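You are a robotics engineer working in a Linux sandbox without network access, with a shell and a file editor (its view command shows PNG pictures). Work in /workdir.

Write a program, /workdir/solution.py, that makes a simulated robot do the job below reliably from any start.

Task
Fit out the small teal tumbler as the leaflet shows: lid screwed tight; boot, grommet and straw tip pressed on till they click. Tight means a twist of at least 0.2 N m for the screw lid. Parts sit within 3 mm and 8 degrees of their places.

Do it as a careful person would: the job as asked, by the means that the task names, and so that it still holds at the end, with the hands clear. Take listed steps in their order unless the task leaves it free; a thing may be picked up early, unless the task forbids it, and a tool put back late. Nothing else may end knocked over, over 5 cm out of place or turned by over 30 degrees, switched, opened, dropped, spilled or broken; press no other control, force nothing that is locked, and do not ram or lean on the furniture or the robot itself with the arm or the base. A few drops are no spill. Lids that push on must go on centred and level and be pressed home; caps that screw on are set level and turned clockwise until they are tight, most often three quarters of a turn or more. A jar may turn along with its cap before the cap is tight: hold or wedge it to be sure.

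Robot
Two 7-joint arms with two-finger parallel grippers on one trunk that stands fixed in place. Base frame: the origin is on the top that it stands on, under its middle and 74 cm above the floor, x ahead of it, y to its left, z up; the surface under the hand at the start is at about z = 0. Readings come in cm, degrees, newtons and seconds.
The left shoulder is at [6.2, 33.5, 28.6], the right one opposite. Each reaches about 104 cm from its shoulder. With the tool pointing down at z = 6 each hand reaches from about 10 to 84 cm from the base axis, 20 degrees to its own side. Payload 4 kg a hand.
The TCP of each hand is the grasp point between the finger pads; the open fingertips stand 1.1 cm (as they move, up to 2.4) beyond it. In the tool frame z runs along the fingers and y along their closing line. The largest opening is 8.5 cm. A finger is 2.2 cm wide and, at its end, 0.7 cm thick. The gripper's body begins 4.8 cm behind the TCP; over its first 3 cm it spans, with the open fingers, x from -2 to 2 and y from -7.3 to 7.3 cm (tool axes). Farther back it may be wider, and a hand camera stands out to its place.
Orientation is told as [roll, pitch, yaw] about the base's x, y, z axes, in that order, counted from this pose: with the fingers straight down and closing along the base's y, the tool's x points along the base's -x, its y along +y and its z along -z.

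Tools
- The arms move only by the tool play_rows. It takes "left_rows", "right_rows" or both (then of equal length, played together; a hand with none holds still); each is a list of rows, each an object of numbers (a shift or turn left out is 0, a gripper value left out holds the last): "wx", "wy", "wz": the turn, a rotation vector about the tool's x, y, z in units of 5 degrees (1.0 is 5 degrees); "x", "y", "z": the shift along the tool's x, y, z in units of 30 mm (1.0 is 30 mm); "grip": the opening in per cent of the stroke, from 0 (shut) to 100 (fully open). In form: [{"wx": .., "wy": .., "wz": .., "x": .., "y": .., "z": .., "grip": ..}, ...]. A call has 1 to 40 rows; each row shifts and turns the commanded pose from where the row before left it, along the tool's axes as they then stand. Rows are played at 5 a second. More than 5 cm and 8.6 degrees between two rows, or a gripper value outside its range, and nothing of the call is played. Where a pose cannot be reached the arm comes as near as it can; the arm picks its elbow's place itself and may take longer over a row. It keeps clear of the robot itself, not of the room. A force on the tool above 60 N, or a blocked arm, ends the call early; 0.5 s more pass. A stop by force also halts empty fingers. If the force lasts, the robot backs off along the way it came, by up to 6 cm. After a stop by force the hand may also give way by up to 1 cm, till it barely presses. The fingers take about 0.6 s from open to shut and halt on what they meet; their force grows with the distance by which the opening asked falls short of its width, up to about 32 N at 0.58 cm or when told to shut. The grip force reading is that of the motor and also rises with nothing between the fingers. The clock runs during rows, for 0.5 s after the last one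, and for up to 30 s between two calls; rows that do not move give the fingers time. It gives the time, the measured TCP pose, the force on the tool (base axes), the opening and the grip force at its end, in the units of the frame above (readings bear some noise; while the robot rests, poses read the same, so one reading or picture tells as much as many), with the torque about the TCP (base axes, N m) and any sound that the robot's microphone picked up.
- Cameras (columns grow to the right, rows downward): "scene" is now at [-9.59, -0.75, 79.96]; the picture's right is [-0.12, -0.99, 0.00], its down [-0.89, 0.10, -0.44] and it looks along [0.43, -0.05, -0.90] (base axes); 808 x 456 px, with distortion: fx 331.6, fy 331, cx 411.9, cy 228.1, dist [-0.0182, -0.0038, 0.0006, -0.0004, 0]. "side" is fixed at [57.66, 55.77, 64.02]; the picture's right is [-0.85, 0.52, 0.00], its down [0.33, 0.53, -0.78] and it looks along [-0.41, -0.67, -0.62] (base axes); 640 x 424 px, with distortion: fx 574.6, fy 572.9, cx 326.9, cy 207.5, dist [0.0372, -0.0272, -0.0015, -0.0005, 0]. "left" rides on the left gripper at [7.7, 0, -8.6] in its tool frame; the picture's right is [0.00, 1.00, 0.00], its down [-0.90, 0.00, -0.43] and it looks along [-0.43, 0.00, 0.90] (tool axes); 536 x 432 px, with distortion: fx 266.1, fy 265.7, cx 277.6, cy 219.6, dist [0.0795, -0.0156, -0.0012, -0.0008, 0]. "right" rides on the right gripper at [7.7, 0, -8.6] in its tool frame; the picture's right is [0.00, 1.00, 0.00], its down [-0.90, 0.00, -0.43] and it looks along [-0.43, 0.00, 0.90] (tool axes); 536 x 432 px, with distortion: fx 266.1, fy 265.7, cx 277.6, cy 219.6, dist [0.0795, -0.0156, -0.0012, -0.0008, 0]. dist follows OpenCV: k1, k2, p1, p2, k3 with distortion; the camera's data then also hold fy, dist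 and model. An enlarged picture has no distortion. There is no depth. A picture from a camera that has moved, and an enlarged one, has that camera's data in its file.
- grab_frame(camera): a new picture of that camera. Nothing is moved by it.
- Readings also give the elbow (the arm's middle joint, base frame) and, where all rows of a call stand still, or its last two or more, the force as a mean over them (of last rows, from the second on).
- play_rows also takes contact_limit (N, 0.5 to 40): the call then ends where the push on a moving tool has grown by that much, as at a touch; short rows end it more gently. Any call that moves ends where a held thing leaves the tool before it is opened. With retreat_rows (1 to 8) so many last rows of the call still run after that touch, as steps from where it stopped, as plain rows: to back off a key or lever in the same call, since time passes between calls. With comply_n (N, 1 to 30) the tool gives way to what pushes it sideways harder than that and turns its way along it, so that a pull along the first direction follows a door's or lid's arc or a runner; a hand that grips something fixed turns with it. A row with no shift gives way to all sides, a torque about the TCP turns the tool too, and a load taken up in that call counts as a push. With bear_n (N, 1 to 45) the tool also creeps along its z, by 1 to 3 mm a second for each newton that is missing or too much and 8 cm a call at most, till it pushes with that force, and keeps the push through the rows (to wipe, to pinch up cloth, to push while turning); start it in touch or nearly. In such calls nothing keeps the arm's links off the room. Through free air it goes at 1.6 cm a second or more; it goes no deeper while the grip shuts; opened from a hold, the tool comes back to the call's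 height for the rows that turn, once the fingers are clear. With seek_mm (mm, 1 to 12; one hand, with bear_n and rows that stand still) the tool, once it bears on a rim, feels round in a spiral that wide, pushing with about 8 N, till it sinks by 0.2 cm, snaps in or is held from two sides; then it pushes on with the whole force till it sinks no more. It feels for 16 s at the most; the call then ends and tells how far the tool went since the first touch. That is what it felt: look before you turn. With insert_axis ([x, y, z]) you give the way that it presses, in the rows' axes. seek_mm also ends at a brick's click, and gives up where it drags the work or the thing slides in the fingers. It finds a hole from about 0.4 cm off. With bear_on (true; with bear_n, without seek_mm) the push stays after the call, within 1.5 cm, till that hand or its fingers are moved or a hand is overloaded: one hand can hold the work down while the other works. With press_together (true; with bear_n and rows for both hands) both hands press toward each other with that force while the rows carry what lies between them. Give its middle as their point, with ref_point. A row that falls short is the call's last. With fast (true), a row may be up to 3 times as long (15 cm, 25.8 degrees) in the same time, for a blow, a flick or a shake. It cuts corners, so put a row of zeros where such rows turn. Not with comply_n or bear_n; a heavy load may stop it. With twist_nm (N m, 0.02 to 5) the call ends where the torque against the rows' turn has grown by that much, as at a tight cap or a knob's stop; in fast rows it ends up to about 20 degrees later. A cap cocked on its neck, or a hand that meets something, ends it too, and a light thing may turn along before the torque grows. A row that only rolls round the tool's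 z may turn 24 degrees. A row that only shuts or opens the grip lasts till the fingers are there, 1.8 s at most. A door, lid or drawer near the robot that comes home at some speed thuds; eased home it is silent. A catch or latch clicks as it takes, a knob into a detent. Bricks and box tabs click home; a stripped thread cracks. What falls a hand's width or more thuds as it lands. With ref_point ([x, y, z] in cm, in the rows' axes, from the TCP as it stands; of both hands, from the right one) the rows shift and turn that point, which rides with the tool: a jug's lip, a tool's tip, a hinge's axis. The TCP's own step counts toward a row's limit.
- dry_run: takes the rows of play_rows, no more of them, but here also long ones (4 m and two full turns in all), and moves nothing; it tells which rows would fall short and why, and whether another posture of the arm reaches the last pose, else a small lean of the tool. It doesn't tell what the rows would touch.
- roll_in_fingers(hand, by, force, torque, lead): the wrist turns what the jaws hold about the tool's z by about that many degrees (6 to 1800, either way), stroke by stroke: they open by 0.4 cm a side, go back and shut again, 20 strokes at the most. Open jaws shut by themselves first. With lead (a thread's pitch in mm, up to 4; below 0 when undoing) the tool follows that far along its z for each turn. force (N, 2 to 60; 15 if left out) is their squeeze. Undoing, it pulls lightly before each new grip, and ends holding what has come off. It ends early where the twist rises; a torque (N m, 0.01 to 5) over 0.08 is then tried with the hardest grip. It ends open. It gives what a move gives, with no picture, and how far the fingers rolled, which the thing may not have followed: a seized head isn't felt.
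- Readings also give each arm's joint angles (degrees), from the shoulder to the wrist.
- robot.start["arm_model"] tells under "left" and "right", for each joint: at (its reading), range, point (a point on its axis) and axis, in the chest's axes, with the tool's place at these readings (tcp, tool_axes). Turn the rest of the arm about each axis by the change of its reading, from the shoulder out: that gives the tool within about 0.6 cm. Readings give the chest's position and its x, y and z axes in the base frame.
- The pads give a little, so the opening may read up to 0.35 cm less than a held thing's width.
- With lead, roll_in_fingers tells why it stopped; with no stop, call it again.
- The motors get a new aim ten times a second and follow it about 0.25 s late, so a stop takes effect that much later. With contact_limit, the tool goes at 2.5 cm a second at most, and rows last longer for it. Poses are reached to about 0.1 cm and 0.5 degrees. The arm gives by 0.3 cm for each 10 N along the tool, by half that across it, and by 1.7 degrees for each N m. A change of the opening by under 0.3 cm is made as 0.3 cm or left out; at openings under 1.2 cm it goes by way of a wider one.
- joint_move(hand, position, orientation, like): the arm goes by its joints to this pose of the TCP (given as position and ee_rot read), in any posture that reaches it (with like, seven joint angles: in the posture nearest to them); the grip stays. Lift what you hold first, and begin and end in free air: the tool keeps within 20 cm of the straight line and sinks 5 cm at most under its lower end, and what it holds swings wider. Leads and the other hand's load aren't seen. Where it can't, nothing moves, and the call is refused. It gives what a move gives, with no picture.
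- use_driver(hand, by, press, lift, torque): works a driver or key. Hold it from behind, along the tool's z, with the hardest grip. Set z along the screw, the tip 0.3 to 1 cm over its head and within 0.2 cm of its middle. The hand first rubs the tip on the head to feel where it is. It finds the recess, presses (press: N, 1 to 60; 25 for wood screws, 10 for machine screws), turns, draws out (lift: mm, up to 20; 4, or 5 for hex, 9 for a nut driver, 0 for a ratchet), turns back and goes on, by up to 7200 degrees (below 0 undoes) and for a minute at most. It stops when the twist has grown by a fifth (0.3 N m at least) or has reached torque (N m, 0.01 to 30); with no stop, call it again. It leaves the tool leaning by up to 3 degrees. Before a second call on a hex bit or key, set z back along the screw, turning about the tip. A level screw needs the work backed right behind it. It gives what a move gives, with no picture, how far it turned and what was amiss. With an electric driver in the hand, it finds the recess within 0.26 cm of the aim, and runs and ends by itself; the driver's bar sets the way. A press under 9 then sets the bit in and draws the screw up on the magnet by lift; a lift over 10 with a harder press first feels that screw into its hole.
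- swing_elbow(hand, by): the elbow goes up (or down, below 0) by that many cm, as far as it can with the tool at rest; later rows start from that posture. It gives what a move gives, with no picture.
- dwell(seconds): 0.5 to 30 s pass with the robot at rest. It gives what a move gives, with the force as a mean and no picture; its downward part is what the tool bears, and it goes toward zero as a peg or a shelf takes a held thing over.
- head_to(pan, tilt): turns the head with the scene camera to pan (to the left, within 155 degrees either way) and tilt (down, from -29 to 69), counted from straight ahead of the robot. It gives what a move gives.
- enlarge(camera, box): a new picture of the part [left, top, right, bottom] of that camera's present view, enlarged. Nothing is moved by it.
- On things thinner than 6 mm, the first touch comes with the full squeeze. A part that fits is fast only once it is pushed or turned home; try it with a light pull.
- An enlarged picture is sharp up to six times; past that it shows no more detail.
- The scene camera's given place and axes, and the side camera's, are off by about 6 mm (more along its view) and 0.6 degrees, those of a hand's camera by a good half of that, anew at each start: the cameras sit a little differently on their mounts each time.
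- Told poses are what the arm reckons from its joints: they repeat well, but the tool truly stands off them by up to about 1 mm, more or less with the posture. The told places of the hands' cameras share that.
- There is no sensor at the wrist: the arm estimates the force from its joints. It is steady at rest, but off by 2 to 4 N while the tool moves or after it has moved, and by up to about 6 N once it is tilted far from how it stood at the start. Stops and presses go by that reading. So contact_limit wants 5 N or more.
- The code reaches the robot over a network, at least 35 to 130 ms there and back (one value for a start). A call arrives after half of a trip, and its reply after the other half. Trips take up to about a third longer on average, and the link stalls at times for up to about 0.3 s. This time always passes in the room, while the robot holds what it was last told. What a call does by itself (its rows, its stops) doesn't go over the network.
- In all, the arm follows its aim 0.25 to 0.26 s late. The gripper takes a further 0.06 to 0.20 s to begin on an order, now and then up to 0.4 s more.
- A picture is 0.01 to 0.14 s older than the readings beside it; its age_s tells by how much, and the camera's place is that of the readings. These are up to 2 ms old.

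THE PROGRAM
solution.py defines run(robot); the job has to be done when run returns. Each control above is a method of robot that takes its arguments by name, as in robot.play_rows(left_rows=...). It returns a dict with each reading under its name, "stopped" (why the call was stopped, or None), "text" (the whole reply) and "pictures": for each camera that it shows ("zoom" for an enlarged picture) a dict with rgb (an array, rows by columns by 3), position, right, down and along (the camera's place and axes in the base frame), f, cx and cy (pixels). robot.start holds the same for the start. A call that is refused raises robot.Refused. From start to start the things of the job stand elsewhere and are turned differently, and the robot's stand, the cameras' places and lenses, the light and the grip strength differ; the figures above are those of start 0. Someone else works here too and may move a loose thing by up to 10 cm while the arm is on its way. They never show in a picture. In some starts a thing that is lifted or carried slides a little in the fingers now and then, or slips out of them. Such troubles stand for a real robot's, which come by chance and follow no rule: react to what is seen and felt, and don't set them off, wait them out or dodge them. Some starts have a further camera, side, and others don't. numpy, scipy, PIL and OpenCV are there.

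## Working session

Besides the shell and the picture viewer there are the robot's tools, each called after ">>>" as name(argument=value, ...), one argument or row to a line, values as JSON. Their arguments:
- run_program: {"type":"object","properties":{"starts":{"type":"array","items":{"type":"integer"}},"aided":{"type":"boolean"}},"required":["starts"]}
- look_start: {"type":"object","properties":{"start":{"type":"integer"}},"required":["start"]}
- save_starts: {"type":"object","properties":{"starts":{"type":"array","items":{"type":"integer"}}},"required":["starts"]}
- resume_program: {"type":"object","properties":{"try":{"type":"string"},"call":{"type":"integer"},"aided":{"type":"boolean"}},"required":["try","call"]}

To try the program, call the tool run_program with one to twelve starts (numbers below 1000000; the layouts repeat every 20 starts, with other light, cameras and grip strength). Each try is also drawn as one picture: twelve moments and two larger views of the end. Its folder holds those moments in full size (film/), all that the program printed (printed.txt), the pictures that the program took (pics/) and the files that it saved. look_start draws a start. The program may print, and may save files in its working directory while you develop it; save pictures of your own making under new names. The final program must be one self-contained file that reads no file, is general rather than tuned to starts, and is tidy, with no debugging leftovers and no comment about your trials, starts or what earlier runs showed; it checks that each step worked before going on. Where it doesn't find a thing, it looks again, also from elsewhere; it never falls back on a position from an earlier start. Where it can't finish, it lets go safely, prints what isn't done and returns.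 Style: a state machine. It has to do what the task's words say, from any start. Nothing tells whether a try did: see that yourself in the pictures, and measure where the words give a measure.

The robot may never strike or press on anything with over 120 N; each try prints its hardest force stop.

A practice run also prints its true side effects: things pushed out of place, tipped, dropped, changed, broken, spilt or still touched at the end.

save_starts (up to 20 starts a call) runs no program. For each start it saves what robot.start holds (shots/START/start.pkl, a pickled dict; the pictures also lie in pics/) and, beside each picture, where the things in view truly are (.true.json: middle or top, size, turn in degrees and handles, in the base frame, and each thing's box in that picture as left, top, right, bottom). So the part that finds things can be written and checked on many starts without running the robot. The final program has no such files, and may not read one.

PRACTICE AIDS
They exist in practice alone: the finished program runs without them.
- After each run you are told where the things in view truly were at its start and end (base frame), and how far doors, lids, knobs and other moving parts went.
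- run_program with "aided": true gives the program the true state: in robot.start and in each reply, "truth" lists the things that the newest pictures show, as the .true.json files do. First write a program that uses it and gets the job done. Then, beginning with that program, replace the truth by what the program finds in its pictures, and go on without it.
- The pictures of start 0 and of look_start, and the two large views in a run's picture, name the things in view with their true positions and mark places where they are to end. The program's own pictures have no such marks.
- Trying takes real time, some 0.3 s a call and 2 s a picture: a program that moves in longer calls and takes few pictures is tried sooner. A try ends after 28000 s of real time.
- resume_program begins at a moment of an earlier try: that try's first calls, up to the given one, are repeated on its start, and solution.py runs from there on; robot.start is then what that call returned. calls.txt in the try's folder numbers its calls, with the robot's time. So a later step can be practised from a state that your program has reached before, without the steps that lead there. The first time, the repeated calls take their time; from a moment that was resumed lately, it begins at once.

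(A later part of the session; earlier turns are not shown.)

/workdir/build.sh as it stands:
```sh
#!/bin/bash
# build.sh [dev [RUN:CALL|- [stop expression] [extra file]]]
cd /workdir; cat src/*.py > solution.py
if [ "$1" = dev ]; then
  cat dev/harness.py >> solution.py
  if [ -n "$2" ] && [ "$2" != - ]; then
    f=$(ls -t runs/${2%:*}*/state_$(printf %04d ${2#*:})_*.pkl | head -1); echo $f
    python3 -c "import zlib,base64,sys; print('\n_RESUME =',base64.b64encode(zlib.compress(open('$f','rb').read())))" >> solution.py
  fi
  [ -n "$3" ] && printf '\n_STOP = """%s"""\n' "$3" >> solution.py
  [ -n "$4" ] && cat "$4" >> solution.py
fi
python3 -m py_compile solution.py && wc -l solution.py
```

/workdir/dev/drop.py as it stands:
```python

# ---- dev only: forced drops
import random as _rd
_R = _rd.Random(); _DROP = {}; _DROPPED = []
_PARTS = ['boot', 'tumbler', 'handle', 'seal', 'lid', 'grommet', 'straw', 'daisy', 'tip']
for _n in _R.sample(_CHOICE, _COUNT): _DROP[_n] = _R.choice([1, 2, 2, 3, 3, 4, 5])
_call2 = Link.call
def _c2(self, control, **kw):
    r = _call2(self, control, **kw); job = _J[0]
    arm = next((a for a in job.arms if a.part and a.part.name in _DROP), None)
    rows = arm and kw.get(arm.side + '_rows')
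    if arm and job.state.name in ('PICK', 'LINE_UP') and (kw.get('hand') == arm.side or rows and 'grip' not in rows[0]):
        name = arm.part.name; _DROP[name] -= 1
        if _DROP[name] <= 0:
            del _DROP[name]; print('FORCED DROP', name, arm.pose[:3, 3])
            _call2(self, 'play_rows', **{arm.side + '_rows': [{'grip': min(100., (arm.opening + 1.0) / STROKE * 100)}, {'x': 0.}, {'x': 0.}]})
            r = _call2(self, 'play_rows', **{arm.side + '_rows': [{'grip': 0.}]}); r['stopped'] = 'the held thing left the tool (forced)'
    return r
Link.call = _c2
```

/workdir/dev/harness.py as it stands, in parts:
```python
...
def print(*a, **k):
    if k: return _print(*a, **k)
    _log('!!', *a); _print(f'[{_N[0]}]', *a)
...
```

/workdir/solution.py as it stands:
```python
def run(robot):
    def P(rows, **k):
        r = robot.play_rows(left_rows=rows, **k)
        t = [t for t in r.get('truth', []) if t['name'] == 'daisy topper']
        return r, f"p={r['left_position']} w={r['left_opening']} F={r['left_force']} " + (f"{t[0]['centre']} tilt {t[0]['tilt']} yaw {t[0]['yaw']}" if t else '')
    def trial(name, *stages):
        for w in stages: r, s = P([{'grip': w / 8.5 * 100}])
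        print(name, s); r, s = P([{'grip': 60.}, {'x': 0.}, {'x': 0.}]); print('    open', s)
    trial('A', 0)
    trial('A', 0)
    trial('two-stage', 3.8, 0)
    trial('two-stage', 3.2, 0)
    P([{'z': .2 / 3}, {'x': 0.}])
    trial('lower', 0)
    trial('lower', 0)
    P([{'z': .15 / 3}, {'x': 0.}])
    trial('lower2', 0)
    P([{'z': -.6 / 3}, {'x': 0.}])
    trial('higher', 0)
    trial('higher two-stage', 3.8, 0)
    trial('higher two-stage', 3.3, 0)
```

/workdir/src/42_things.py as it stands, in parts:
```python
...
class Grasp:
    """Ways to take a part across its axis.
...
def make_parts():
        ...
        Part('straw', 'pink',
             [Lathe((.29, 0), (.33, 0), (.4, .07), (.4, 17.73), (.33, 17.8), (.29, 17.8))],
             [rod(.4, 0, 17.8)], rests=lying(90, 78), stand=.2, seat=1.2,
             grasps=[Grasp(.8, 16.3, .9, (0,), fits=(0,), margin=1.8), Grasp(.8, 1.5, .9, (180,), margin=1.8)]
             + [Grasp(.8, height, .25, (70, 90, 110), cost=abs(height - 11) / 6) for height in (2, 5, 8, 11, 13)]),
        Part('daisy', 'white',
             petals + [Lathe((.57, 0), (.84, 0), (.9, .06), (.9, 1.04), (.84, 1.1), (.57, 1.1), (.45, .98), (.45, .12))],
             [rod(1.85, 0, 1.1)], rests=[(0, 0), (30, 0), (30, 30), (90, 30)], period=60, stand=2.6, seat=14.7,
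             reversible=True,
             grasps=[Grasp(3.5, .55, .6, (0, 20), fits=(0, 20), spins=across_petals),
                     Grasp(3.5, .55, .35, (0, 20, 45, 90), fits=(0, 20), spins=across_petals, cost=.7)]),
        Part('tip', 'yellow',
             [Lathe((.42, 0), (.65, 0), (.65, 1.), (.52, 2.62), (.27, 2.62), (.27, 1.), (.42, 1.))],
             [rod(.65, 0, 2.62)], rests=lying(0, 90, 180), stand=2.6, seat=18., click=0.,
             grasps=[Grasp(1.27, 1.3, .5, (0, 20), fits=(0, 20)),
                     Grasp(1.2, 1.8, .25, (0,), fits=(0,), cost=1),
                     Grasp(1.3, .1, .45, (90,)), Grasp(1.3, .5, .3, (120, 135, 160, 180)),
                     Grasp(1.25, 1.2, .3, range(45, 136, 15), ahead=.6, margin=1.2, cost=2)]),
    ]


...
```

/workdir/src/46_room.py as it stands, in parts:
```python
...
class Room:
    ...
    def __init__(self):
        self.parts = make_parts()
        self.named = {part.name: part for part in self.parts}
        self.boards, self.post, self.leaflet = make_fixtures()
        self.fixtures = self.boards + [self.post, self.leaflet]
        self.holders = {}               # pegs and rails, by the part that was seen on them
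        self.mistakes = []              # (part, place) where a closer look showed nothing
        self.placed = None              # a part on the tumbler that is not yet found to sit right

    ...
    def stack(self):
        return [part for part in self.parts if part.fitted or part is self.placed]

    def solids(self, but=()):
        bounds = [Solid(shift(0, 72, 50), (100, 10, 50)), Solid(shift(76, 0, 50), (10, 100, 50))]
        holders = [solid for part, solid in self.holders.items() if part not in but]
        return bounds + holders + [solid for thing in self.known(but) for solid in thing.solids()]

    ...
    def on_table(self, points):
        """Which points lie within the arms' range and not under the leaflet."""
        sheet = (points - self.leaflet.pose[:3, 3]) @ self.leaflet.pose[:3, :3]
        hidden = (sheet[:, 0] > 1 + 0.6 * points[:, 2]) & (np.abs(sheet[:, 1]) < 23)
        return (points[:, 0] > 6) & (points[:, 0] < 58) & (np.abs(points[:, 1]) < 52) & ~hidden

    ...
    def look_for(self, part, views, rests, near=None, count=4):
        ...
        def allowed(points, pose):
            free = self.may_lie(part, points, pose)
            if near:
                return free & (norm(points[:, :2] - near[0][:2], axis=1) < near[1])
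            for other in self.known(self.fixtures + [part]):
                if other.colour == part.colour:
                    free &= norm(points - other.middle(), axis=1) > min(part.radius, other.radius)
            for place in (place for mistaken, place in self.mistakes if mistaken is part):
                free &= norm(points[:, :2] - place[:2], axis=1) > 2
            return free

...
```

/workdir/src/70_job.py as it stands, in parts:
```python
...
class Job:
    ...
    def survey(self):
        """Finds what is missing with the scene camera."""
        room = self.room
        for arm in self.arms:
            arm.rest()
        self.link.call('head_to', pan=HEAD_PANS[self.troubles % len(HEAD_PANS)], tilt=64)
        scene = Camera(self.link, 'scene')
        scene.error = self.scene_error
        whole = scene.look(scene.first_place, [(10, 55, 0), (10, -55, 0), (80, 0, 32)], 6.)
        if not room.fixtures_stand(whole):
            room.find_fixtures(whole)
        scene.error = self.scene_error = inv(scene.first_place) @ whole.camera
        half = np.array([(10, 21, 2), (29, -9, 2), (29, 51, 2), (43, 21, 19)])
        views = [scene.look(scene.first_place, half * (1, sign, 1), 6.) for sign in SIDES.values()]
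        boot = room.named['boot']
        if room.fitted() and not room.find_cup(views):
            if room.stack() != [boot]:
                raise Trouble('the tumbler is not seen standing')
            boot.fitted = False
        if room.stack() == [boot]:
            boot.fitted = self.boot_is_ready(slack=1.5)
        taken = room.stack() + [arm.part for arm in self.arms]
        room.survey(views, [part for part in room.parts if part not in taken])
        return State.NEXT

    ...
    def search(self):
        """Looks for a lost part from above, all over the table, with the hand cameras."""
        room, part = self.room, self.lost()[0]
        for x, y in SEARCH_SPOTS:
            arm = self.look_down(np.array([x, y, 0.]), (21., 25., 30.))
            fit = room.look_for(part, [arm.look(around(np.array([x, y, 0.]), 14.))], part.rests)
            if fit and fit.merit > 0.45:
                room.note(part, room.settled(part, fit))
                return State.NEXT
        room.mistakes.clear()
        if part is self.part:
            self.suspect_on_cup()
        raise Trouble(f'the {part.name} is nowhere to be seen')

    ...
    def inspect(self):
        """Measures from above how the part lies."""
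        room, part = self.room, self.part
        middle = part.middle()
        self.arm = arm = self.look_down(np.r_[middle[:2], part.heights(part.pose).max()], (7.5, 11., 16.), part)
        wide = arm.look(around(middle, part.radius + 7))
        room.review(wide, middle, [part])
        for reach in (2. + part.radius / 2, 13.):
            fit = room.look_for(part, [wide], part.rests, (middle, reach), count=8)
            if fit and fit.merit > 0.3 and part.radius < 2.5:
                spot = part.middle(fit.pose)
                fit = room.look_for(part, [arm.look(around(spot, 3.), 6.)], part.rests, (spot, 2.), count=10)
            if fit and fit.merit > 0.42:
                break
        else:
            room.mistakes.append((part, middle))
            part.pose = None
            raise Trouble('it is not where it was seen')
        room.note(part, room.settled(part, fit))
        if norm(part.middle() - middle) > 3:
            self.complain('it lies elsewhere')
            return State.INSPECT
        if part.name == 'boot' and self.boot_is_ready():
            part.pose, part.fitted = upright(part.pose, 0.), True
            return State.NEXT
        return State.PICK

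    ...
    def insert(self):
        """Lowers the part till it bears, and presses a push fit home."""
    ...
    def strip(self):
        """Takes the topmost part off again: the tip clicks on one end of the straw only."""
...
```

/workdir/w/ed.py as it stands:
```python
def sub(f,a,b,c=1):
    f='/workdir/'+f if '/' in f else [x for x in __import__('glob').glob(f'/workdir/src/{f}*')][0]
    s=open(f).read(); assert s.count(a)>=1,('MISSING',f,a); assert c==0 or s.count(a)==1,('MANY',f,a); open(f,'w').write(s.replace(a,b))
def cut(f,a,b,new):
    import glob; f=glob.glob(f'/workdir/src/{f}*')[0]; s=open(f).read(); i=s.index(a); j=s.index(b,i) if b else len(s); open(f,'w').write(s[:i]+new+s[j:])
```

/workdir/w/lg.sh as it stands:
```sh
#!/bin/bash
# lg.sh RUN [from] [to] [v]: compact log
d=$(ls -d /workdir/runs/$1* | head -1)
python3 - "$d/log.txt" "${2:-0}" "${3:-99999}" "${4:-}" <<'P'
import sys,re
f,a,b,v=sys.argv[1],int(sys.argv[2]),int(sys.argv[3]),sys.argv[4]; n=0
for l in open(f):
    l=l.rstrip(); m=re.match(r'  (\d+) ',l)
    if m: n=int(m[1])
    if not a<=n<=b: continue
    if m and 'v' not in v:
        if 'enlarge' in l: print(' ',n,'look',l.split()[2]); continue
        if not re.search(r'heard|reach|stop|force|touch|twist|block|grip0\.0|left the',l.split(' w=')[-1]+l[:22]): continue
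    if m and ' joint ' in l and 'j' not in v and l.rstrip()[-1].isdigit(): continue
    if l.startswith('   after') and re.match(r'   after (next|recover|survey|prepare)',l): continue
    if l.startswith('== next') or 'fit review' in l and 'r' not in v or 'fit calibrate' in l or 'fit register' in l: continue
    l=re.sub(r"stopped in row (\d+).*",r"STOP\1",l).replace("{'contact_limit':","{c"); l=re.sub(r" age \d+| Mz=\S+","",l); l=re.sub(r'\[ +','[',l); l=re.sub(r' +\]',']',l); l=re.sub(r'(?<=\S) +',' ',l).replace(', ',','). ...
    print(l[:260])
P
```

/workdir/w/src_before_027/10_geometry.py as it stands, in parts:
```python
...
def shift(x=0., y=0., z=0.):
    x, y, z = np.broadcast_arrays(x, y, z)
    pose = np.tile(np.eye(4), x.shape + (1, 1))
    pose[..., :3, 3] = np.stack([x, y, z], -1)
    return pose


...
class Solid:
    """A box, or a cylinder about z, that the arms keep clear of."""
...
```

View /workdir/w/m.png

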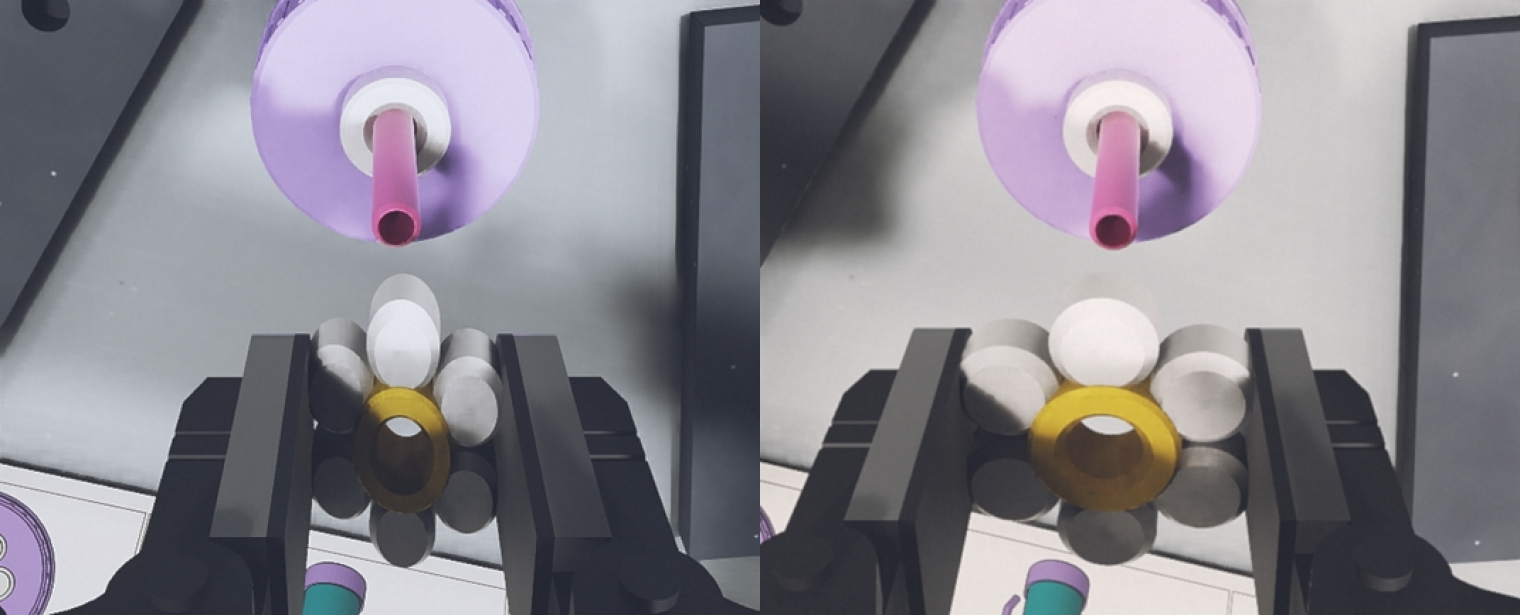

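```bash
cd /workdir; python3 - <<'EOF'
import glob,re,collections
D=collections.defaultdict(list)
for f in sorted(glob.glob('/workdir/runs/02[1-8]*/log.txt')):
    st=None
    for l in open(f):
        if l.startswith('== '): st=l.split()[1:3]
        if st and st[0] in('pick','hand_over') and 'grip0.0' in l:
            m=re.search(r' w=(\S+)',l); D[st[1]].append(round(float(m[1]),1))
for k,v in D.items(): print(k,sorted(collections.Counter(v).items()))
EOF
```

```text
tumbler [(5.1, 14), (5.2, 26), (5.7, 36), (5.8, 4)]
handle [(6.1, 1), (6.3, 42)]
seal [(0.8, 2), (1.0, 3), (1.1, 42), (1.3, 1)]
lid [(5.8, 2), (5.9, 21), (6.0, 15)]
grommet [(0.0, 3), (0.8, 1), (0.9, 2), (1.3, 1), (1.4, 28), (1.5, 9), (1.7, 1), (2.2, 1)]
straw [(0.0, 1), (0.8, 39)]
daisy [(0.0, 1), (2.4, 1), (3.5, 38)]
tip [(0.8, 1), (0.9, 1), (1.2, 7), (1.3, 27)]
boot [(4.4, 1), (4.7, 1)]
```

```bash
cd /workdir; python3 - <<'EOF'
import glob,re,collections
for f in sorted(glob.glob('/workdir/runs/02[1-8]*/log.txt')):
    st=None
    for l in open(f):
        if l.startswith('== '): st=l.split()[1:3]
        if st and st[0] in('pick','hand_over') and 'grip0.0' in l and st[1] in('tip',):
            m=re.search(r' w=(\S+)',l)
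            if float(m[1])<1.25: print(f[14:26],st,l[:140].strip())
EOF
```

```text
022_start116 ['pick', 'tip'] 440 l grip0.0 t=664.6 p=[22.14, -24.56, 5.89] r=[0.1, -0.2, -60.1] F=[0.9, 0.9, 2.2] Mz=-0.03 w=1.24 T[22.1, -24.6, 3.9]/0 T[24.8, -3.7, 6
023_start116 ['pick', 'tip'] 361 l grip0.0 t=573.2 p=[22.21, -24.61, 5.85] r=[0.1, 0.1, -59.9] F=[2.0, 0.4, 1.3] Mz=-0.06 w=1.24 T[22.2, -24.6, 3.9]/0 T[24.6, -3.9, 6.
024_start206 ['pick', 'tip'] 473 l grip0.0 t=740.9 p=[22.77, -31.36, 5.86] r=[0.0, -0.1, 119.8] F=[0.9, -0.8, 2.3] Mz=0.03 w=1.23 T[22.7, -31.3, 3.9]/0 T[21.6, -7.6, 6
024_start207 ['pick', 'tip'] 387 l grip0.0 t=648.9 p=[23.63, -30.98, 5.89] r=[0.2, 0.1, 90.0] F=[-1.1, -0.6, -0.3] Mz=-0.04 w=1.24 T[23.7, -31.1, 3.9]/0 T[21.6, -4.0,
025_start212 ['pick', 'tip'] 428 l grip0.0 t=723.1 p=[18.81, -21.01, 5.94] r=[0.0, -0.1, -29.9] F=[-0.7, 2.3, -0.5] Mz=0.07 w=1.23 T[18.9, -21.0, 3.9]/0 T[24.7, -0.6,
025_start212 ['pick', 'tip'] 457 l grip0.0 t=779.8 p=[19.95, -19.56, 4.46] r=[0.1, 0.0, -127.8] F=[0.4, -1.1, -1.9] Mz=0.16 w=0.84 T[20.7, -18.6, 2.5]/95 T[24.7, -0.6,
025_start212 ['hand_over', 'tip'] 473 r grip0.0 t=815.0 p=[37.75, 1.9, 15.35] r=[-43.2, -33.2, 169.8] F=[1.6, 2.4, 0.3] Mz=0.52 w=0.94 T[36.8, 3.9, 13.8]/52 T[24.7, -0.6, 6
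026_start301 ['pick', 'tip'] 580 l grip0.0 t=1017.7 p=[18.94, -15.95, 5.82] r=[0.0, 0.0, -75.0] F=[0.1, 0.0, 0.0] Mz=0.07 w=1.24 T[18.9, -16.0, 3.9]/1 T[26.8, 5.7, 6.8
026_start319 ['pick', 'tip'] 436 l grip0.0 t=723.3 p=[23.21, -24.78, 5.87] r=[0.0, 0.0, 90.0] F=[0.0, -0.2, 1.4] Mz=0.21 w=1.24 T[23.1, -24.7, 3.9]/1 T[25.6, -1.3, 6.8
```

```bash
cd /workdir; w/lg.sh 025_start212 472 505 v | cut -c1-200
```

```text
  472 r n7 t=813.8 p=[37.76,1.91,15.36] r=[-43.1,-33.1,169.8] F=[2.0,2.9,-0.2] w=2.76 T[36.8,3.9,13.8]/53 T[24.7,-0.6,6.8]/0 {c 8}
  473 r grip0.0 t=815.0 p=[37.75,1.9,15.35] r=[-43.2,-33.2,169.8] F=[1.6,2.4,0.3] w=0.94 T[36.8,3.9,13.8]/52 T[24.7,-0.6,6.8]/0
  474 l grip2.9 t=816.1 p=[37.28,6.17,14.09] r=[49.3,40.3,118.0] F=[-0.9,0.0,-4.0] w=2.9 T[36.8,3.9,13.8]/52 T[24.7,-0.6,6.8]/0
  475 l n5 t=817.8 p=[40.15,10.51,17.03] r=[49.2,40.3,118.0] F=[-2.8,-1.3,-3.9] w=2.9 T[36.8,3.9,13.8]/52 T[24.7,-0.6,6.8]/0
   after hand_over cpu 3.4: tip at [37.05 3.83 13.78] err [0.25 -0.07 -0.02] tilt 52.4/52
== line_up tip [475]
  481 r n2 t=830.9 p=[24.67,-0.64,27.39] r=[0.2,0.0,-135.0] F=[-1.0,4.2,-0.8] w=0.8 T[24.5,-0.8,24.7]/3 T[24.7,-0.6,6.8]/0
  482 enlarge right [200,174,353,298]
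     fit <genexpr> score 0.31 shown 0.40 step [-0.12 -0.09 0.] [0.74 -0.97 0.01]
     fit <genexpr> score 0.47 shown 0.50 step [-0.06 0.11 -0.09] [-5.37 -1.38 -0.28]
     fit see_cup score 0.46 shown 0.16 step [0.11 0.06 0.] [0. -0. -0.]
     fit see_lean score 0.56 shown 0.34 step [0.01 -0.01 -0.] [0.97 -0.66 0.]
     held tip at [24.75 -0.83 24.89] err [0.25 -0.03 0.19] tilt 5.8/3 | top daisy at [24.78 -0.59 15.25] err [0.08 0.11 -0.05] tilt 0.0/0
  483 r n3 t=832.3 p=[24.73,-0.68,23.98] r=[-5.2,1.2,-135.1] F=[-1.0,2.1,2.5] w=1.08 T[24.4,-0.6,21.3]/4 T[24.7,-0.6,6.8]/0
  484 enlarge right [218,190,355,300]
     fit <genexpr> score 0.67 shown 0.65 step [-0.01 -0.11 0.] [2.64 -1.4 0.85]
     fit <genexpr> score 0.81 shown 0.66 step [-0.21 -0.11 0.27] [3.71 -0.6 0.73]
     fit see_cup score 0.52 shown 0.15 step [-0. -0.01 -0.] [0. 0. 0.]
     fit see_lean score 0.74 shown 0.28 step [0.01 -0.02 -0.] [-0.23 -0.1 0.]
     held tip at [24.41 -0.69 21.2] err [0.01 -0.09 -0.1] tilt 3.6/4 | top daisy at [24.77 -0.6 15.25] err [0.07 0.1 -0.05] tilt 0.0/0
   after line_up cpu 0.5: tip at [24.41 -0.69 21.2] err [0.01 -0.09 -0.1] tilt 3.6/4
== insert tip [484]
  485 r n2 t=833.6 p=[24.88,-0.58,24.01] r=[-1.7,2.0,-134.6] F=[-0.5,2.3,1.8] w=1.15 T[24.7,-0.6,21.3]/1 T[24.7,-0.6,6.8]/0
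  486 r n2 t=834.7 p=[24.89,-0.61,23.77] r=[-1.8,1.9,-134.6] F=[-2.2,2.0,3.5] w=1.15 T[24.7,-0.7,21.0]/1 T[24.7,-0.6,6.8]/0
  487 r n2 t=835.7 p=[24.89,-0.6,23.48] r=[-1.8,1.9,-134.6] F=[-0.8,1.9,1.5] w=1.15 T[24.7,-0.7,20.8]/1 T[24.7,-0.6,6.8]/0
  488 r n2 t=836.7 p=[24.9,-0.6,23.28] r=[-1.8,1.9,-134.6] F=[-0.3,1.7,1.8] w=1.15 T[24.7,-0.7,20.6]/1 T[24.7,-0.6,6.8]/0 {c 6.0}
  489 r n10 t=838.8 p=[24.89,-0.49,22.52] r=[-1.7,1.9,-134.6] F=[0.1,2.6,1.2] w=1.15 T[24.7,-0.6,19.8]/1 T[24.7,-0.6,6.8]/0 {c 6.0} STOP7
  490 r n6 t=840.1 p=[24.9,-0.48,22.51] r=[-1.8,1.9,-134.6] F=[0.6,1.6,0.6] w=1.15 T[24.7,-0.5,19.8]/1 T[24.7,-0.6,6.8]/0 {c 6.0} STOP3
  491 r n2 t=841.1 p=[24.9,-0.48,22.5] r=[-1.7,2.0,-134.6] F=[0.2,2.7,2.3] w=1.15 T[24.7,-0.5,19.8]/1 T[24.7,-0.6,6.8]/0
  492 r n2 t=842.1 p=[24.91,-0.45,22.48] r=[-1.7,2.0,-134.6] F=[0.4,2.9,4.3] w=1.15 T[24.8,-0.5,19.7]/1 T[24.7,-0.6,6.8]/0
  493 r n2 t=843.1 p=[24.93,-0.49,22.46] r=[-1.8,2.1,-134.6] F=[0.3,2.8,6.5] w=1.15 T[24.8,-0.5,19.7]/1 T[24.7,-0.6,6.8]/0
  494 r n2 t=844.2 p=[24.89,-0.42,22.38] r=[-1.7,2.1,-134.6] F=[0.0,2.2,10.4] w=1.15 T[24.7,-0.5,19.6]/1 T[24.7,-0.6,6.8]/0
  495 r n2 t=845.2 p=[24.91,-0.5,22.05] r=[-1.7,2.1,-134.6] F=[0.7,2.5,5.7] w=1.15 T[24.7,-0.5,19.3]/1 T[24.7,-0.6,6.8]/0 heard: snap
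  496 r grip2.8 t=846.6 p=[24.9,-0.51,22.07] r=[-1.7,2.0,-134.6] F=[1.8,1.7,0.3] w=2.83 T[24.7,-0.6,19.4]/1 T[24.7,-0.6,6.8]/0
  497 r n5 t=848.2 p=[24.85,-0.56,25.9] r=[-1.7,2.0,-134.6] F=[-0.6,1.4,-1.6] w=2.83 T[24.7,-0.6,19.4]/1 T[24.7,-0.6,6.8]/0
   after insert cpu 0.0: tip at [24.71 -0.69 19.31] err [0.01 -0.09 -0.09] tilt 0.0/1
== check tip [497]
  499 r grip8.5 t=852.9 p=[24.71,-0.69,25.6] r=[0.1,-0.2,-90.1] F=[-0.6,1.9,2.9] w=8.5 T[24.7,-0.6,19.4]/1 T[24.7,-0.6,6.8]/0
  500 enlarge right [188,143,366,287]
     fit see_cup score 0.77 shown 0.56 step [-0.05 0.06 -0.] [-0. 0.01 -0.]
     fit see_lean score 0.94 shown 0.35 step [0. 0.01 0.] [-0.14 0.63 -0.]
   after check cpu 0.5: tip at [24.72 -0.62 19.31] err [0.02 -0.02 -0.09] tilt 0.6/1
== straighten tip [500]
  501 r grip4.0 t=854.4 p=[24.71,-0.69,25.6] r=[0.1,-0.2,-90.1] F=[-0.7,1.9,2.9] w=3.95 T[24.7,-0.6,19.4]/1 T[24.7,-0.6,6.8]/0
  503 r n6 t=857.0 p=[24.73,-0.55,20.94] r=[0.0,-0.2,-90.1] F=[-0.9,2.2,2.6] w=3.95 T[24.7,-0.6,19.4]/1 T[24.7,-0.6,6.8]/0
  504 enlarge right [188,145,367,288]
     fit see_cup score 0.76 shown 0.61 step [0.03 -0.02 0.] [0.01 0.01 -0.]
  505 r n14 t=860.6 p=[24.72,-0.57,20.94] r=[-0.1,-0.1,179.9] F=[-1.2,2.0,1.0] w=3.95 T[24.7,-0.6,19.4]/1 T[24.7,-0.6,6.8]/0
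```

```bash
cd /workdir; cat > w/e30.py <<'EOF'
import sys; sys.path.insert(0,'/workdir/w')
from ed import *
sub('42',"""             reversible=True,
             grasps=[Grasp(3.5""","""             reversible=True, soft=True,
             grasps=[Grasp(3.5""")
sub('42',"stand=2.6, seat=18., click=0.,","stand=2.6, seat=18., click=0., soft=True,")
sub('46',"hidden = (sheet[:, 0] > 1 + 0.6 * points[:, 2]) & (np.abs(sheet[:, 1]) < 23)","hidden = (sheet[:, 0] > -1.5) & (np.abs(sheet[:, 1]) < 25)")
sub('46',"""        holders = [solid for part""","""        if self.leaflet.pose is None:
            bounds.append(Solid(shift(z=9), (100, 100, 9)))
        holders = [solid for part""")
sub('70',"""        taken = room.stack() + [arm.part for arm in self.arms]
""","""        taken = room.stack() + [arm.part for arm in self.arms] + [part for part in room.mistakes if part.pose is None]
""")
sub('70',"        for x, y in SEARCH_SPOTS:","        for x, y in sorted(SEARCH_SPOTS, key=lambda spot: norm(spot - part.foot[:2])):")
sub('70',"room.mistakes.append((part, middle))","room.mistakes.setdefault(part, []).append(middle)")
sub('46',"self.mistakes = []              # (part, place) where a closer look showed nothing","self.mistakes = {}              # by the part: places where a closer look showed nothing")
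sub('46',"for place in (place for mistaken, place in self.mistakes if mistaken is part):","for place in self.mistakes.get(part, ()):")
EOF
python3 w/e30.py; cat > w/x.py <<'EOF'

_r0 = _restore
def _restore(job, blob):
    _r0(job, blob); job.room.mistakes = {}
EOF
./build.sh dev 028_start320:645 "" w/x.py
```

```text
runs/028_start320/state_0645_pick.pkl
2477 solution.py
```

>>> resume_program(
  try="028_start320",
  call=645,
  aided=true,
)

```text
start 320: the program ran to its end; ended at 1244 s after 112 calls; force stops 0; side effects: none; picture: runs/030_start320/film.png
truly, at the start (base frame, cm): silicone boot middle [21.5, -1.5, 1.3], turned -82.0 degrees; ring handle middle [23.3, 15.6, 5.9], turned -69.0 degrees; seal ring middle [20.2, 25.0, 2.9], turned -69.0 degrees; drinking straw middle [32.9, -24.4, 9.1], turned -108.0 degrees; daisy topper middle [23.8, -16.8, 3.2], turned -108.0 degrees; small teal tumbler middle [35.5, 17.6, 4.6], turned -57.0 degrees; screw lid middle [32.1, -15.8, 2.8], turned -73.0 degrees; straw grommet middle [25.5, -11.6, 2.0], turned -108.0 degrees; straw tip middle [22.1, -22.1, 3.9], turned -108.0 degrees; tumbler leaflet middle [54.3, -0.3, 13.3], turned -91.0 degrees; cup parts board middle [27.6, 21.1, 4.6], turned -69.0 degrees; mica tub middle [61.5, -62.0, 3.5], turned -74.0 degrees; lid parts board middle [29.5, -18.6, 1.7], turned -108.0 degrees
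truly, at the end (base frame, cm): silicone boot middle [21.8, -1.5, 1.3], turned -126.0 degrees; ring handle middle [20.4, -1.9, 8.4], turned -164.0 degrees; drinking straw middle [21.9, -1.6, 10.1], turned -127.0 degrees; daisy topper middle [21.8, -1.6, 15.3], turned -103.0 degrees; small teal tumbler middle [21.8, -1.5, 6.8], turned -105.0 degrees; screw lid middle [21.8, -1.5, 12.8], turned -138.0 degrees; straw grommet middle [21.8, -1.5, 14.0], turned -97.0 degrees; straw tip middle [21.7, -1.5, 19.4], turned 170.0 degrees
[663] daisy: it catches on the way in
[757] The tumbler is fitted out.
cpu 11
```

```bash
cd /workdir; w/lg.sh 030 651 720 v | cut -c1-190 | grep -v "cup_shift\|enlarge" | head -90
```

```text
  651 l grip0.0 t=1083.3 p=[38.93,-6.96,2.55] r=[0.0,-0.1,-0.1] F=[0.6,0.1,-0.1] w=2.4 T[39.1,-7.0,0.7]/7 T[21.9,-1.5,6.8]/0
  652 l n10 t=1085.9 p=[38.98,-7.01,6.47] r=[0.0,-0.1,-0.1] F=[0.7,0.1,-0.4] w=2.4 T[39.1,-7.0,4.6]/7 T[21.9,-1.5,6.8]/0 {c 15}
   after pick cpu 0.4: daisy at [39.01 -7.08 4.54] err [-0.09 -0.08 -0.06] tilt 0.1/7
== line_up daisy [652]
  655 l n2 t=1090.9 p=[21.82,-1.42,25.96] r=[0.2,-0.1,15.0] F=[0.5,-0.5,-0.7] w=2.4 T[22.0,-1.4,24.0]/7 T[21.9,-1.5,6.8]/0
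     fit see_hold score 0.47 shown 0.92 step [-0.05 0.2 0.] [-2.62 0.17 0.4]
     fit see_hold score 0.64 shown 0.92 step [-0.08 0.22 0.05] [-10.11 0.09 0.15]
     fit see_hold score 0.64 shown 0.92 step [-0.08 0.22 0.04] [-9.94 -24.76 2.28]
     fit see_hold score 0.39 shown 0.91 step [-0.12 0.21 0.15] [-2.1 15.8 0.4]
     fit see_hold score 0.24 shown 0.98 step [-0.42 0.04 -0.23] [-7.92 -5.38 11.19]
     fit see_hold score 0.31 shown 0.95 step [-0.67 0.17 0.37] [-1.01 11.79 4.01]
     fit see_lean score 0.74 shown 0.36 step [-0. 0. -0.] [-0.44 2.49 -0.]
     held daisy at [21.88 -1.21 23.97] err [-0.12 0.19 -0.03] tilt 10.2/7 | top straw at [21.61 -1.45 10.1] err [-0.29 0.05 -0.] tilt 0.8/0
  657 l n3 t=1092.8 p=[21.61,-1.25,22.7] r=[-9.9,-0.1,15.0] F=[1.3,-1.9,-0.1] w=2.4 T[21.8,-1.6,20.8]/3 T[21.9,-1.5,6.8]/0
     fit see_hold score 0.71 shown 0.92 step [-0.03 0.06 -0.] [2.19 -0.74 -0.07]
     fit see_hold score 0.71 shown 0.92 step [-0.02 0.06 -0.01] [2.67 -0.68 -0.]
     fit see_lean score 0.69 shown 0.19 step [-0. 0.01 -0.] [0.07 -1.66 -0.]
     held daisy at [21.78 -1.33 20.69] err [-0.02 0.27 -0.11] tilt 2.2/3 | top straw at [21.73 -1.39 10.1] err [-0.17 0.11 -0.] tilt 1.0/0
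   after line_up cpu 1.1: daisy at [21.78 -1.33 20.69] err [-0.02 0.27 -0.11] tilt 2.2/3
== insert daisy [658]
  659 l n2 t=1094.2 p=[21.47,-1.33,22.42] r=[-7.7,0.3,15.0] F=[0.7,-1.1,-1.1] w=2.4 T[21.7,-1.6,20.5]/1 T[21.9,-1.5,6.8]/0
  660 l n2 t=1095.2 p=[21.45,-1.36,22.21] r=[-7.7,0.3,15.0] F=[1.1,-1.2,-0.5] w=2.4 T[21.6,-1.6,20.3]/1 T[21.9,-1.5,6.8]/0
  661 l n2 t=1096.2 p=[21.42,-1.37,21.93] r=[-7.7,0.3,15.0] F=[0.8,-1.0,-0.3] w=2.4 T[21.6,-1.6,20.0]/1 T[21.9,-1.5,6.8]/0
  662 l n9 t=1098.0 p=[21.47,-1.37,21.4] r=[-7.7,0.3,15.0] F=[0.3,-1.1,0.6] w=2.4 T[21.6,-1.6,19.5]/1 T[21.9,-1.5,6.8]/0 {c 6.0} STOP6
  663 l n6 t=1099.2 p=[21.45,-1.38,21.35] r=[-8.0,0.9,14.9] F=[1.0,-0.3,-0.8] w=3.32 T[21.6,-1.6,19.5]/1 T[21.9,-1.5,6.8]/0 {c 6.0} STOP3
!! daisy: it catches on the way in
  664 l n4 t=1100.6 p=[21.37,-1.28,23.56] r=[-7.6,0.6,14.9] F=[2.0,-1.2,-1.8] w=3.56 T[21.6,-1.5,21.8]/1 T[21.9,-1.5,6.8]/0
   after insert cpu 0.0: daisy at [21.49 -1.29 21.55] err [-0.11 0.21 -0.25] tilt 0.2/1
== line_up daisy [664]
  667 l n2 t=1106.5 p=[21.69,-1.22,26.09] r=[-7.5,0.6,-45.0] F=[1.3,-0.2,-0.7] w=3.56 T[21.6,-1.5,24.3]/1 T[21.9,-1.5,6.8]/0
     fit see_hold score 0.73 shown 0.97 step [0.07 -0.15 -0.01] [0.54 -0.42 0.32]
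     fit see_hold score 0.73 shown 0.97 step [0.17 -0.15 -0.15] [0.63 0.61 0.18]
     fit see_lean score 0.75 shown 0.37 step [0.02 0.01 0.] [0.31 1.81 -0.]
     held daisy at [21.6 -1.38 24.11] err [-0. 0.12 -0.19] tilt 0.6/1 | top straw at [21.67 -1.32 10.1] err [-0.23 0.18 -0.] tilt 0.8/0
  669 l n3 t=1108.2 p=[21.93,-1.16,22.74] r=[-7.5,0.8,-44.9] F=[0.5,-1.0,0.7] w=3.56 T[21.9,-1.4,20.9]/1 T[21.9,-1.5,6.8]/0
     fit see_hold score 0.70 shown 0.96 step [-0.07 0.03 -0.02] [0.14 -0.23 0.15]
     fit see_hold score 0.76 shown 0.96 step [0.06 0.03 -0.18] [0.08 1.05 -0.08]
     fit see_lean score 0.92 shown 0.13 step [0.03 0.02 -0.] [1.87 1.1 -0.]
     held daisy at [21.9 -1.34 20.77] err [0. 0.06 -0.13] tilt 0.7/1 | top straw at [21.68 -1.18 10.1] err [-0.22 0.32 0.] tilt 2.7/0
   after line_up cpu 0.9: daisy at [21.9 -1.34 20.77] err [0. 0.06 -0.13] tilt 0.7/1
== insert daisy [670]
  671 l n2 t=1109.6 p=[21.95,-1.22,22.35] r=[-7.0,1.1,-44.9] F=[0.3,-1.3,0.3] w=3.56 T[21.9,-1.5,20.5]/1 T[21.9,-1.5,6.8]/0
  672 l n2 t=1110.6 p=[21.91,-1.22,22.15] r=[-7.0,1.1,-44.9] F=[0.6,-1.1,0.2] w=3.56 T[21.8,-1.5,20.3]/1 T[21.9,-1.5,6.8]/0
  673 l n2 t=1111.5 p=[21.91,-1.21,21.96] r=[-7.0,1.1,-44.9] F=[0.3,-0.9,0.0] w=3.56 T[21.8,-1.5,20.1]/1 T[21.9,-1.5,6.8]/0
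  674 l n9 t=1113.9 p=[21.89,-1.22,20.52] r=[-7.0,1.1,-44.9] F=[0.6,0.5,-0.3] w=3.56 T[21.8,-1.5,18.7]/1 T[21.9,-1.5,6.8]/0 {c 6.0}
  675 l n7 t=1115.9 p=[21.67,-0.99,17.96] r=[-7.0,1.1,-44.9] F=[0.5,0.0,-0.4] w=3.56 T[21.6,-1.2,16.1]/1 T[21.8,-1.4,6.8]/1 {c 6.0}
  676 l n7 t=1117.8 p=[21.75,-1.08,17.09] r=[-7.0,0.8,-44.9] F=[1.2,-0.3,0.7] w=3.56 T[21.7,-1.3,15.3]/1 T[21.8,-1.5,6.8]/0 {c 6.0} STOP7
  677 l n3 t=1119.1 p=[21.78,-1.13,17.07] r=[-7.2,0.9,-44.9] F=[1.2,0.2,0.8] w=3.56 T[21.7,-1.4,15.3]/1 T[21.8,-1.5,6.8]/0 {c 6.0} STOP3
  678 l grip5.1 t=1120.3 p=[21.77,-1.13,17.06] r=[-7.2,0.9,-44.9] F=[0.8,0.1,0.1] w=5.08 T[21.7,-1.4,15.3]/0 T[21.9,-1.5,6.8]/0
  679 l n8 t=1122.4 p=[21.8,-1.17,23.37] r=[-7.2,0.9,-44.8] F=[1.2,0.3,0.1] w=5.08 T[21.7,-1.4,15.3]/0 T[21.9,-1.5,6.8]/0
   after insert cpu 0.0: daisy at [21.85 -1.31 15.25] err [0.15 0.09 -0.05] tilt 0.0/0
== check daisy [679]
  686 r grip8.5 t=1139.7 p=[21.84,-1.33,23.99] r=[0.0,0.2,29.9] F=[1.4,1.6,2.0] w=8.48 T[21.7,-1.4,15.3]/0 T[21.9,-1.5,6.8]/0
  694 l grip8.5 t=1156.1 p=[21.8,-1.41,24.01] r=[-0.1,-0.3,59.9] F=[1.6,-0.5,-0.3] w=8.48 T[21.7,-1.4,15.3]/0 T[21.9,-1.5,6.8]/0
     fit <genexpr>:daisy score 0.67 shown 0.87 step [-0.1 0.1 -0.] [-0.08 -0.07 0.09]
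     fit <genexpr>:daisy score 0.67 shown 0.87 step [-0.13 0.09 0.08] [-0.31 0.25 0.14]
     look_on_cup daisy at [21.71 -1.27 15.25] err [0.01 0.13 -0.05] tilt 0.1/0
   after check cpu 2.2: daisy at [21.81 -1.37 15.25] err [0.11 0.03 -0.05] tilt 0.0/0
== inspect tip [695]
  698 l grip8.5 t=1161.8 p=[35.86,5.07,10.1] r=[0.0,0.1,59.8] F=[0.4,-1.4,-0.4] w=8.48 T[35.9,4.9,1.3]/0 T[21.9,-1.5,6.8]/0
     fit look_for:tip score 0.88 shown 1.00 step [-0.11 -0.05 -0.09] [0.02 -0.05 -0.01]
     look_for 0.84 tip at [35.78 4.97 1.23] err [-0.12 0.07 -0.07] tilt 0.1/0
     fit look_for:tip score 0.93 shown 1.00 step [-0.03 -0.02 0.1] [0.12 -0.12 -0.]
     look_for 0.85 tip at [35.75 4.95 1.33] err [-0.15 0.05 0.03] tilt 0.2/0
     fit settled:tip score 0.92 shown 1.00 step [-0. -0. -0.] [0. -0. 0.]
   after inspect cpu 2.4: tip at [35.75 4.96 1.31] err [-0.15 0.06 0.01] tilt 0.0/0
== pick tip [700]
  701 l grip2.8 t=1165.5 p=[35.85,5.07,10.09] r=[0.0,0.1,59.8] F=[0.4,-1.4,-0.4] w=2.84 T[35.9,4.9,1.3]/0 T[21.9,-1.5,6.8]/0
     fit pick:tip score 0.91 shown 1.00 step [-0.03 0.03 -0.] [0. -0. 0.]
  704 l n2 t=1167.8 p=[35.76,4.92,6.52] r=[0.1,0.1,62.5] F=[0.7,-0.1,-0.2] w=2.84 T[35.9,4.9,1.3]/0 T[21.9,-1.5,6.8]/0
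  705 l n7 t=1169.8 p=[35.69,5.03,4.01] r=[0.1,0.1,62.5] F=[0.7,-0.6,0.8] w=2.84 T[35.9,4.9,1.3]/0 T[21.9,-1.5,6.8]/0 {c 7}
  706 l grip0.0 t=1170.8 p=[35.69,5.03,4.0] r=[0.1,0.1,62.5] F=[0.8,-0.6,0.5] w=0.8 T[35.7,5.0,1.3]/3 T[21.9,-1.5,6.8]/0
  707 l n9 t=1173.2 p=[35.73,4.97,8.0] r=[0.1,0.1,62.5] F=[0.4,-0.6,-1.7] w=0.8 T[35.7,5.0,5.3]/3 T[21.9,-1.5,6.8]/0 {c 15}
   after pick cpu 0.6: tip at [35.76 4.92 5.3] err [0.06 -0.08 -0.] tilt 0.0/3
== line_up tip [707]
  710 l n2 t=1178.0 p=[21.84,-1.32,27.48] r=[-0.1,0.1,0.1] F=[0.1,-0.9,-0.8] w=0.8 T[21.8,-1.3,24.8]/3 T[21.9,-1.5,6.8]/0
     fit see_hold score 0.63 shown 0.72 step [0.03 0.19 0.] [-1.92 0.22 1.24]
     fit see_hold score 0.24 shown 0.65 step [-0.04 0.14 0.02] [2.6 -16.55 3.89]
     fit see_hold score 0.58 shown 0.71 step [-0.14 0.17 0.2] [-1.69 -23.04 3.2]
     fit see_hold score 0.57 shown 0.72 step [0.01 0.17 0.02] [-3.27 25.36 1.34]
     fit see_hold score 0.45 shown 0.75 step [-0.71 0.11 0.07] [0.15 -0.72 -1.73]
     fit see_hold score 0.39 shown 0.70 step [-0.11 0.2 0.57] [-4.16 3.1 1.73]
     fit see_lean score 0.60 shown 0.31 step [-0. 0. -0.] [-5.08 -5.24 -0.]
     held tip at [21.78 -1.16 24.78] err [-0.02 0.14 -0.02] tilt 1.7/3 | top daisy at [21.72 -1.34 15.25] err [0.02 0.06 -0.05] tilt 0.0/0
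  712 l n3 t=1179.5 p=[21.4,-1.1,24.17] r=[-1.7,-0.3,1.0] F=[0.8,-1.6,-1.1] w=1.08 T[21.4,-1.2,21.5]/0 T[21.9,-1.5,6.8]/0
     fit see_hold score 0.59 shown 0.74 step [0.02 0.02 -0.] [-0.39 0.45 -0.07]
     fit see_hold score 0.59 shown 0.73 step [0.13 0.01 -0.15] [-0.64 -0.26 -1.13]
     fit see_hold score 0.57 shown 0.75 step [-0.79 0.03 0.98] [-2.54 -15.05 -1.78]
     fit see_hold score 0.62 shown 0.71 step [-0.72 0.03 0.85] [-1.55 14.01 -0.28]
     fit see_hold score 0.63 shown 0.32 step [-0.77 0.08 -0.8] [0.41 -13.21 1.17]
```

```bash
cd /workdir; (echo "_CHOICE = ['boot','tumbler','handle','seal','lid','grommet','straw','daisy','tip']; _COUNT = 3"; cat dev/drop.py | sed 's/_R.choice(\[1, 2, 2, 3, 3, 4, 5\])/_R.choice([1, 2, 2, 2, 3, 3, 4])/') > w/x.py; ./build.sh dev - "" w/x.py
```

```text
2491 solution.py
```

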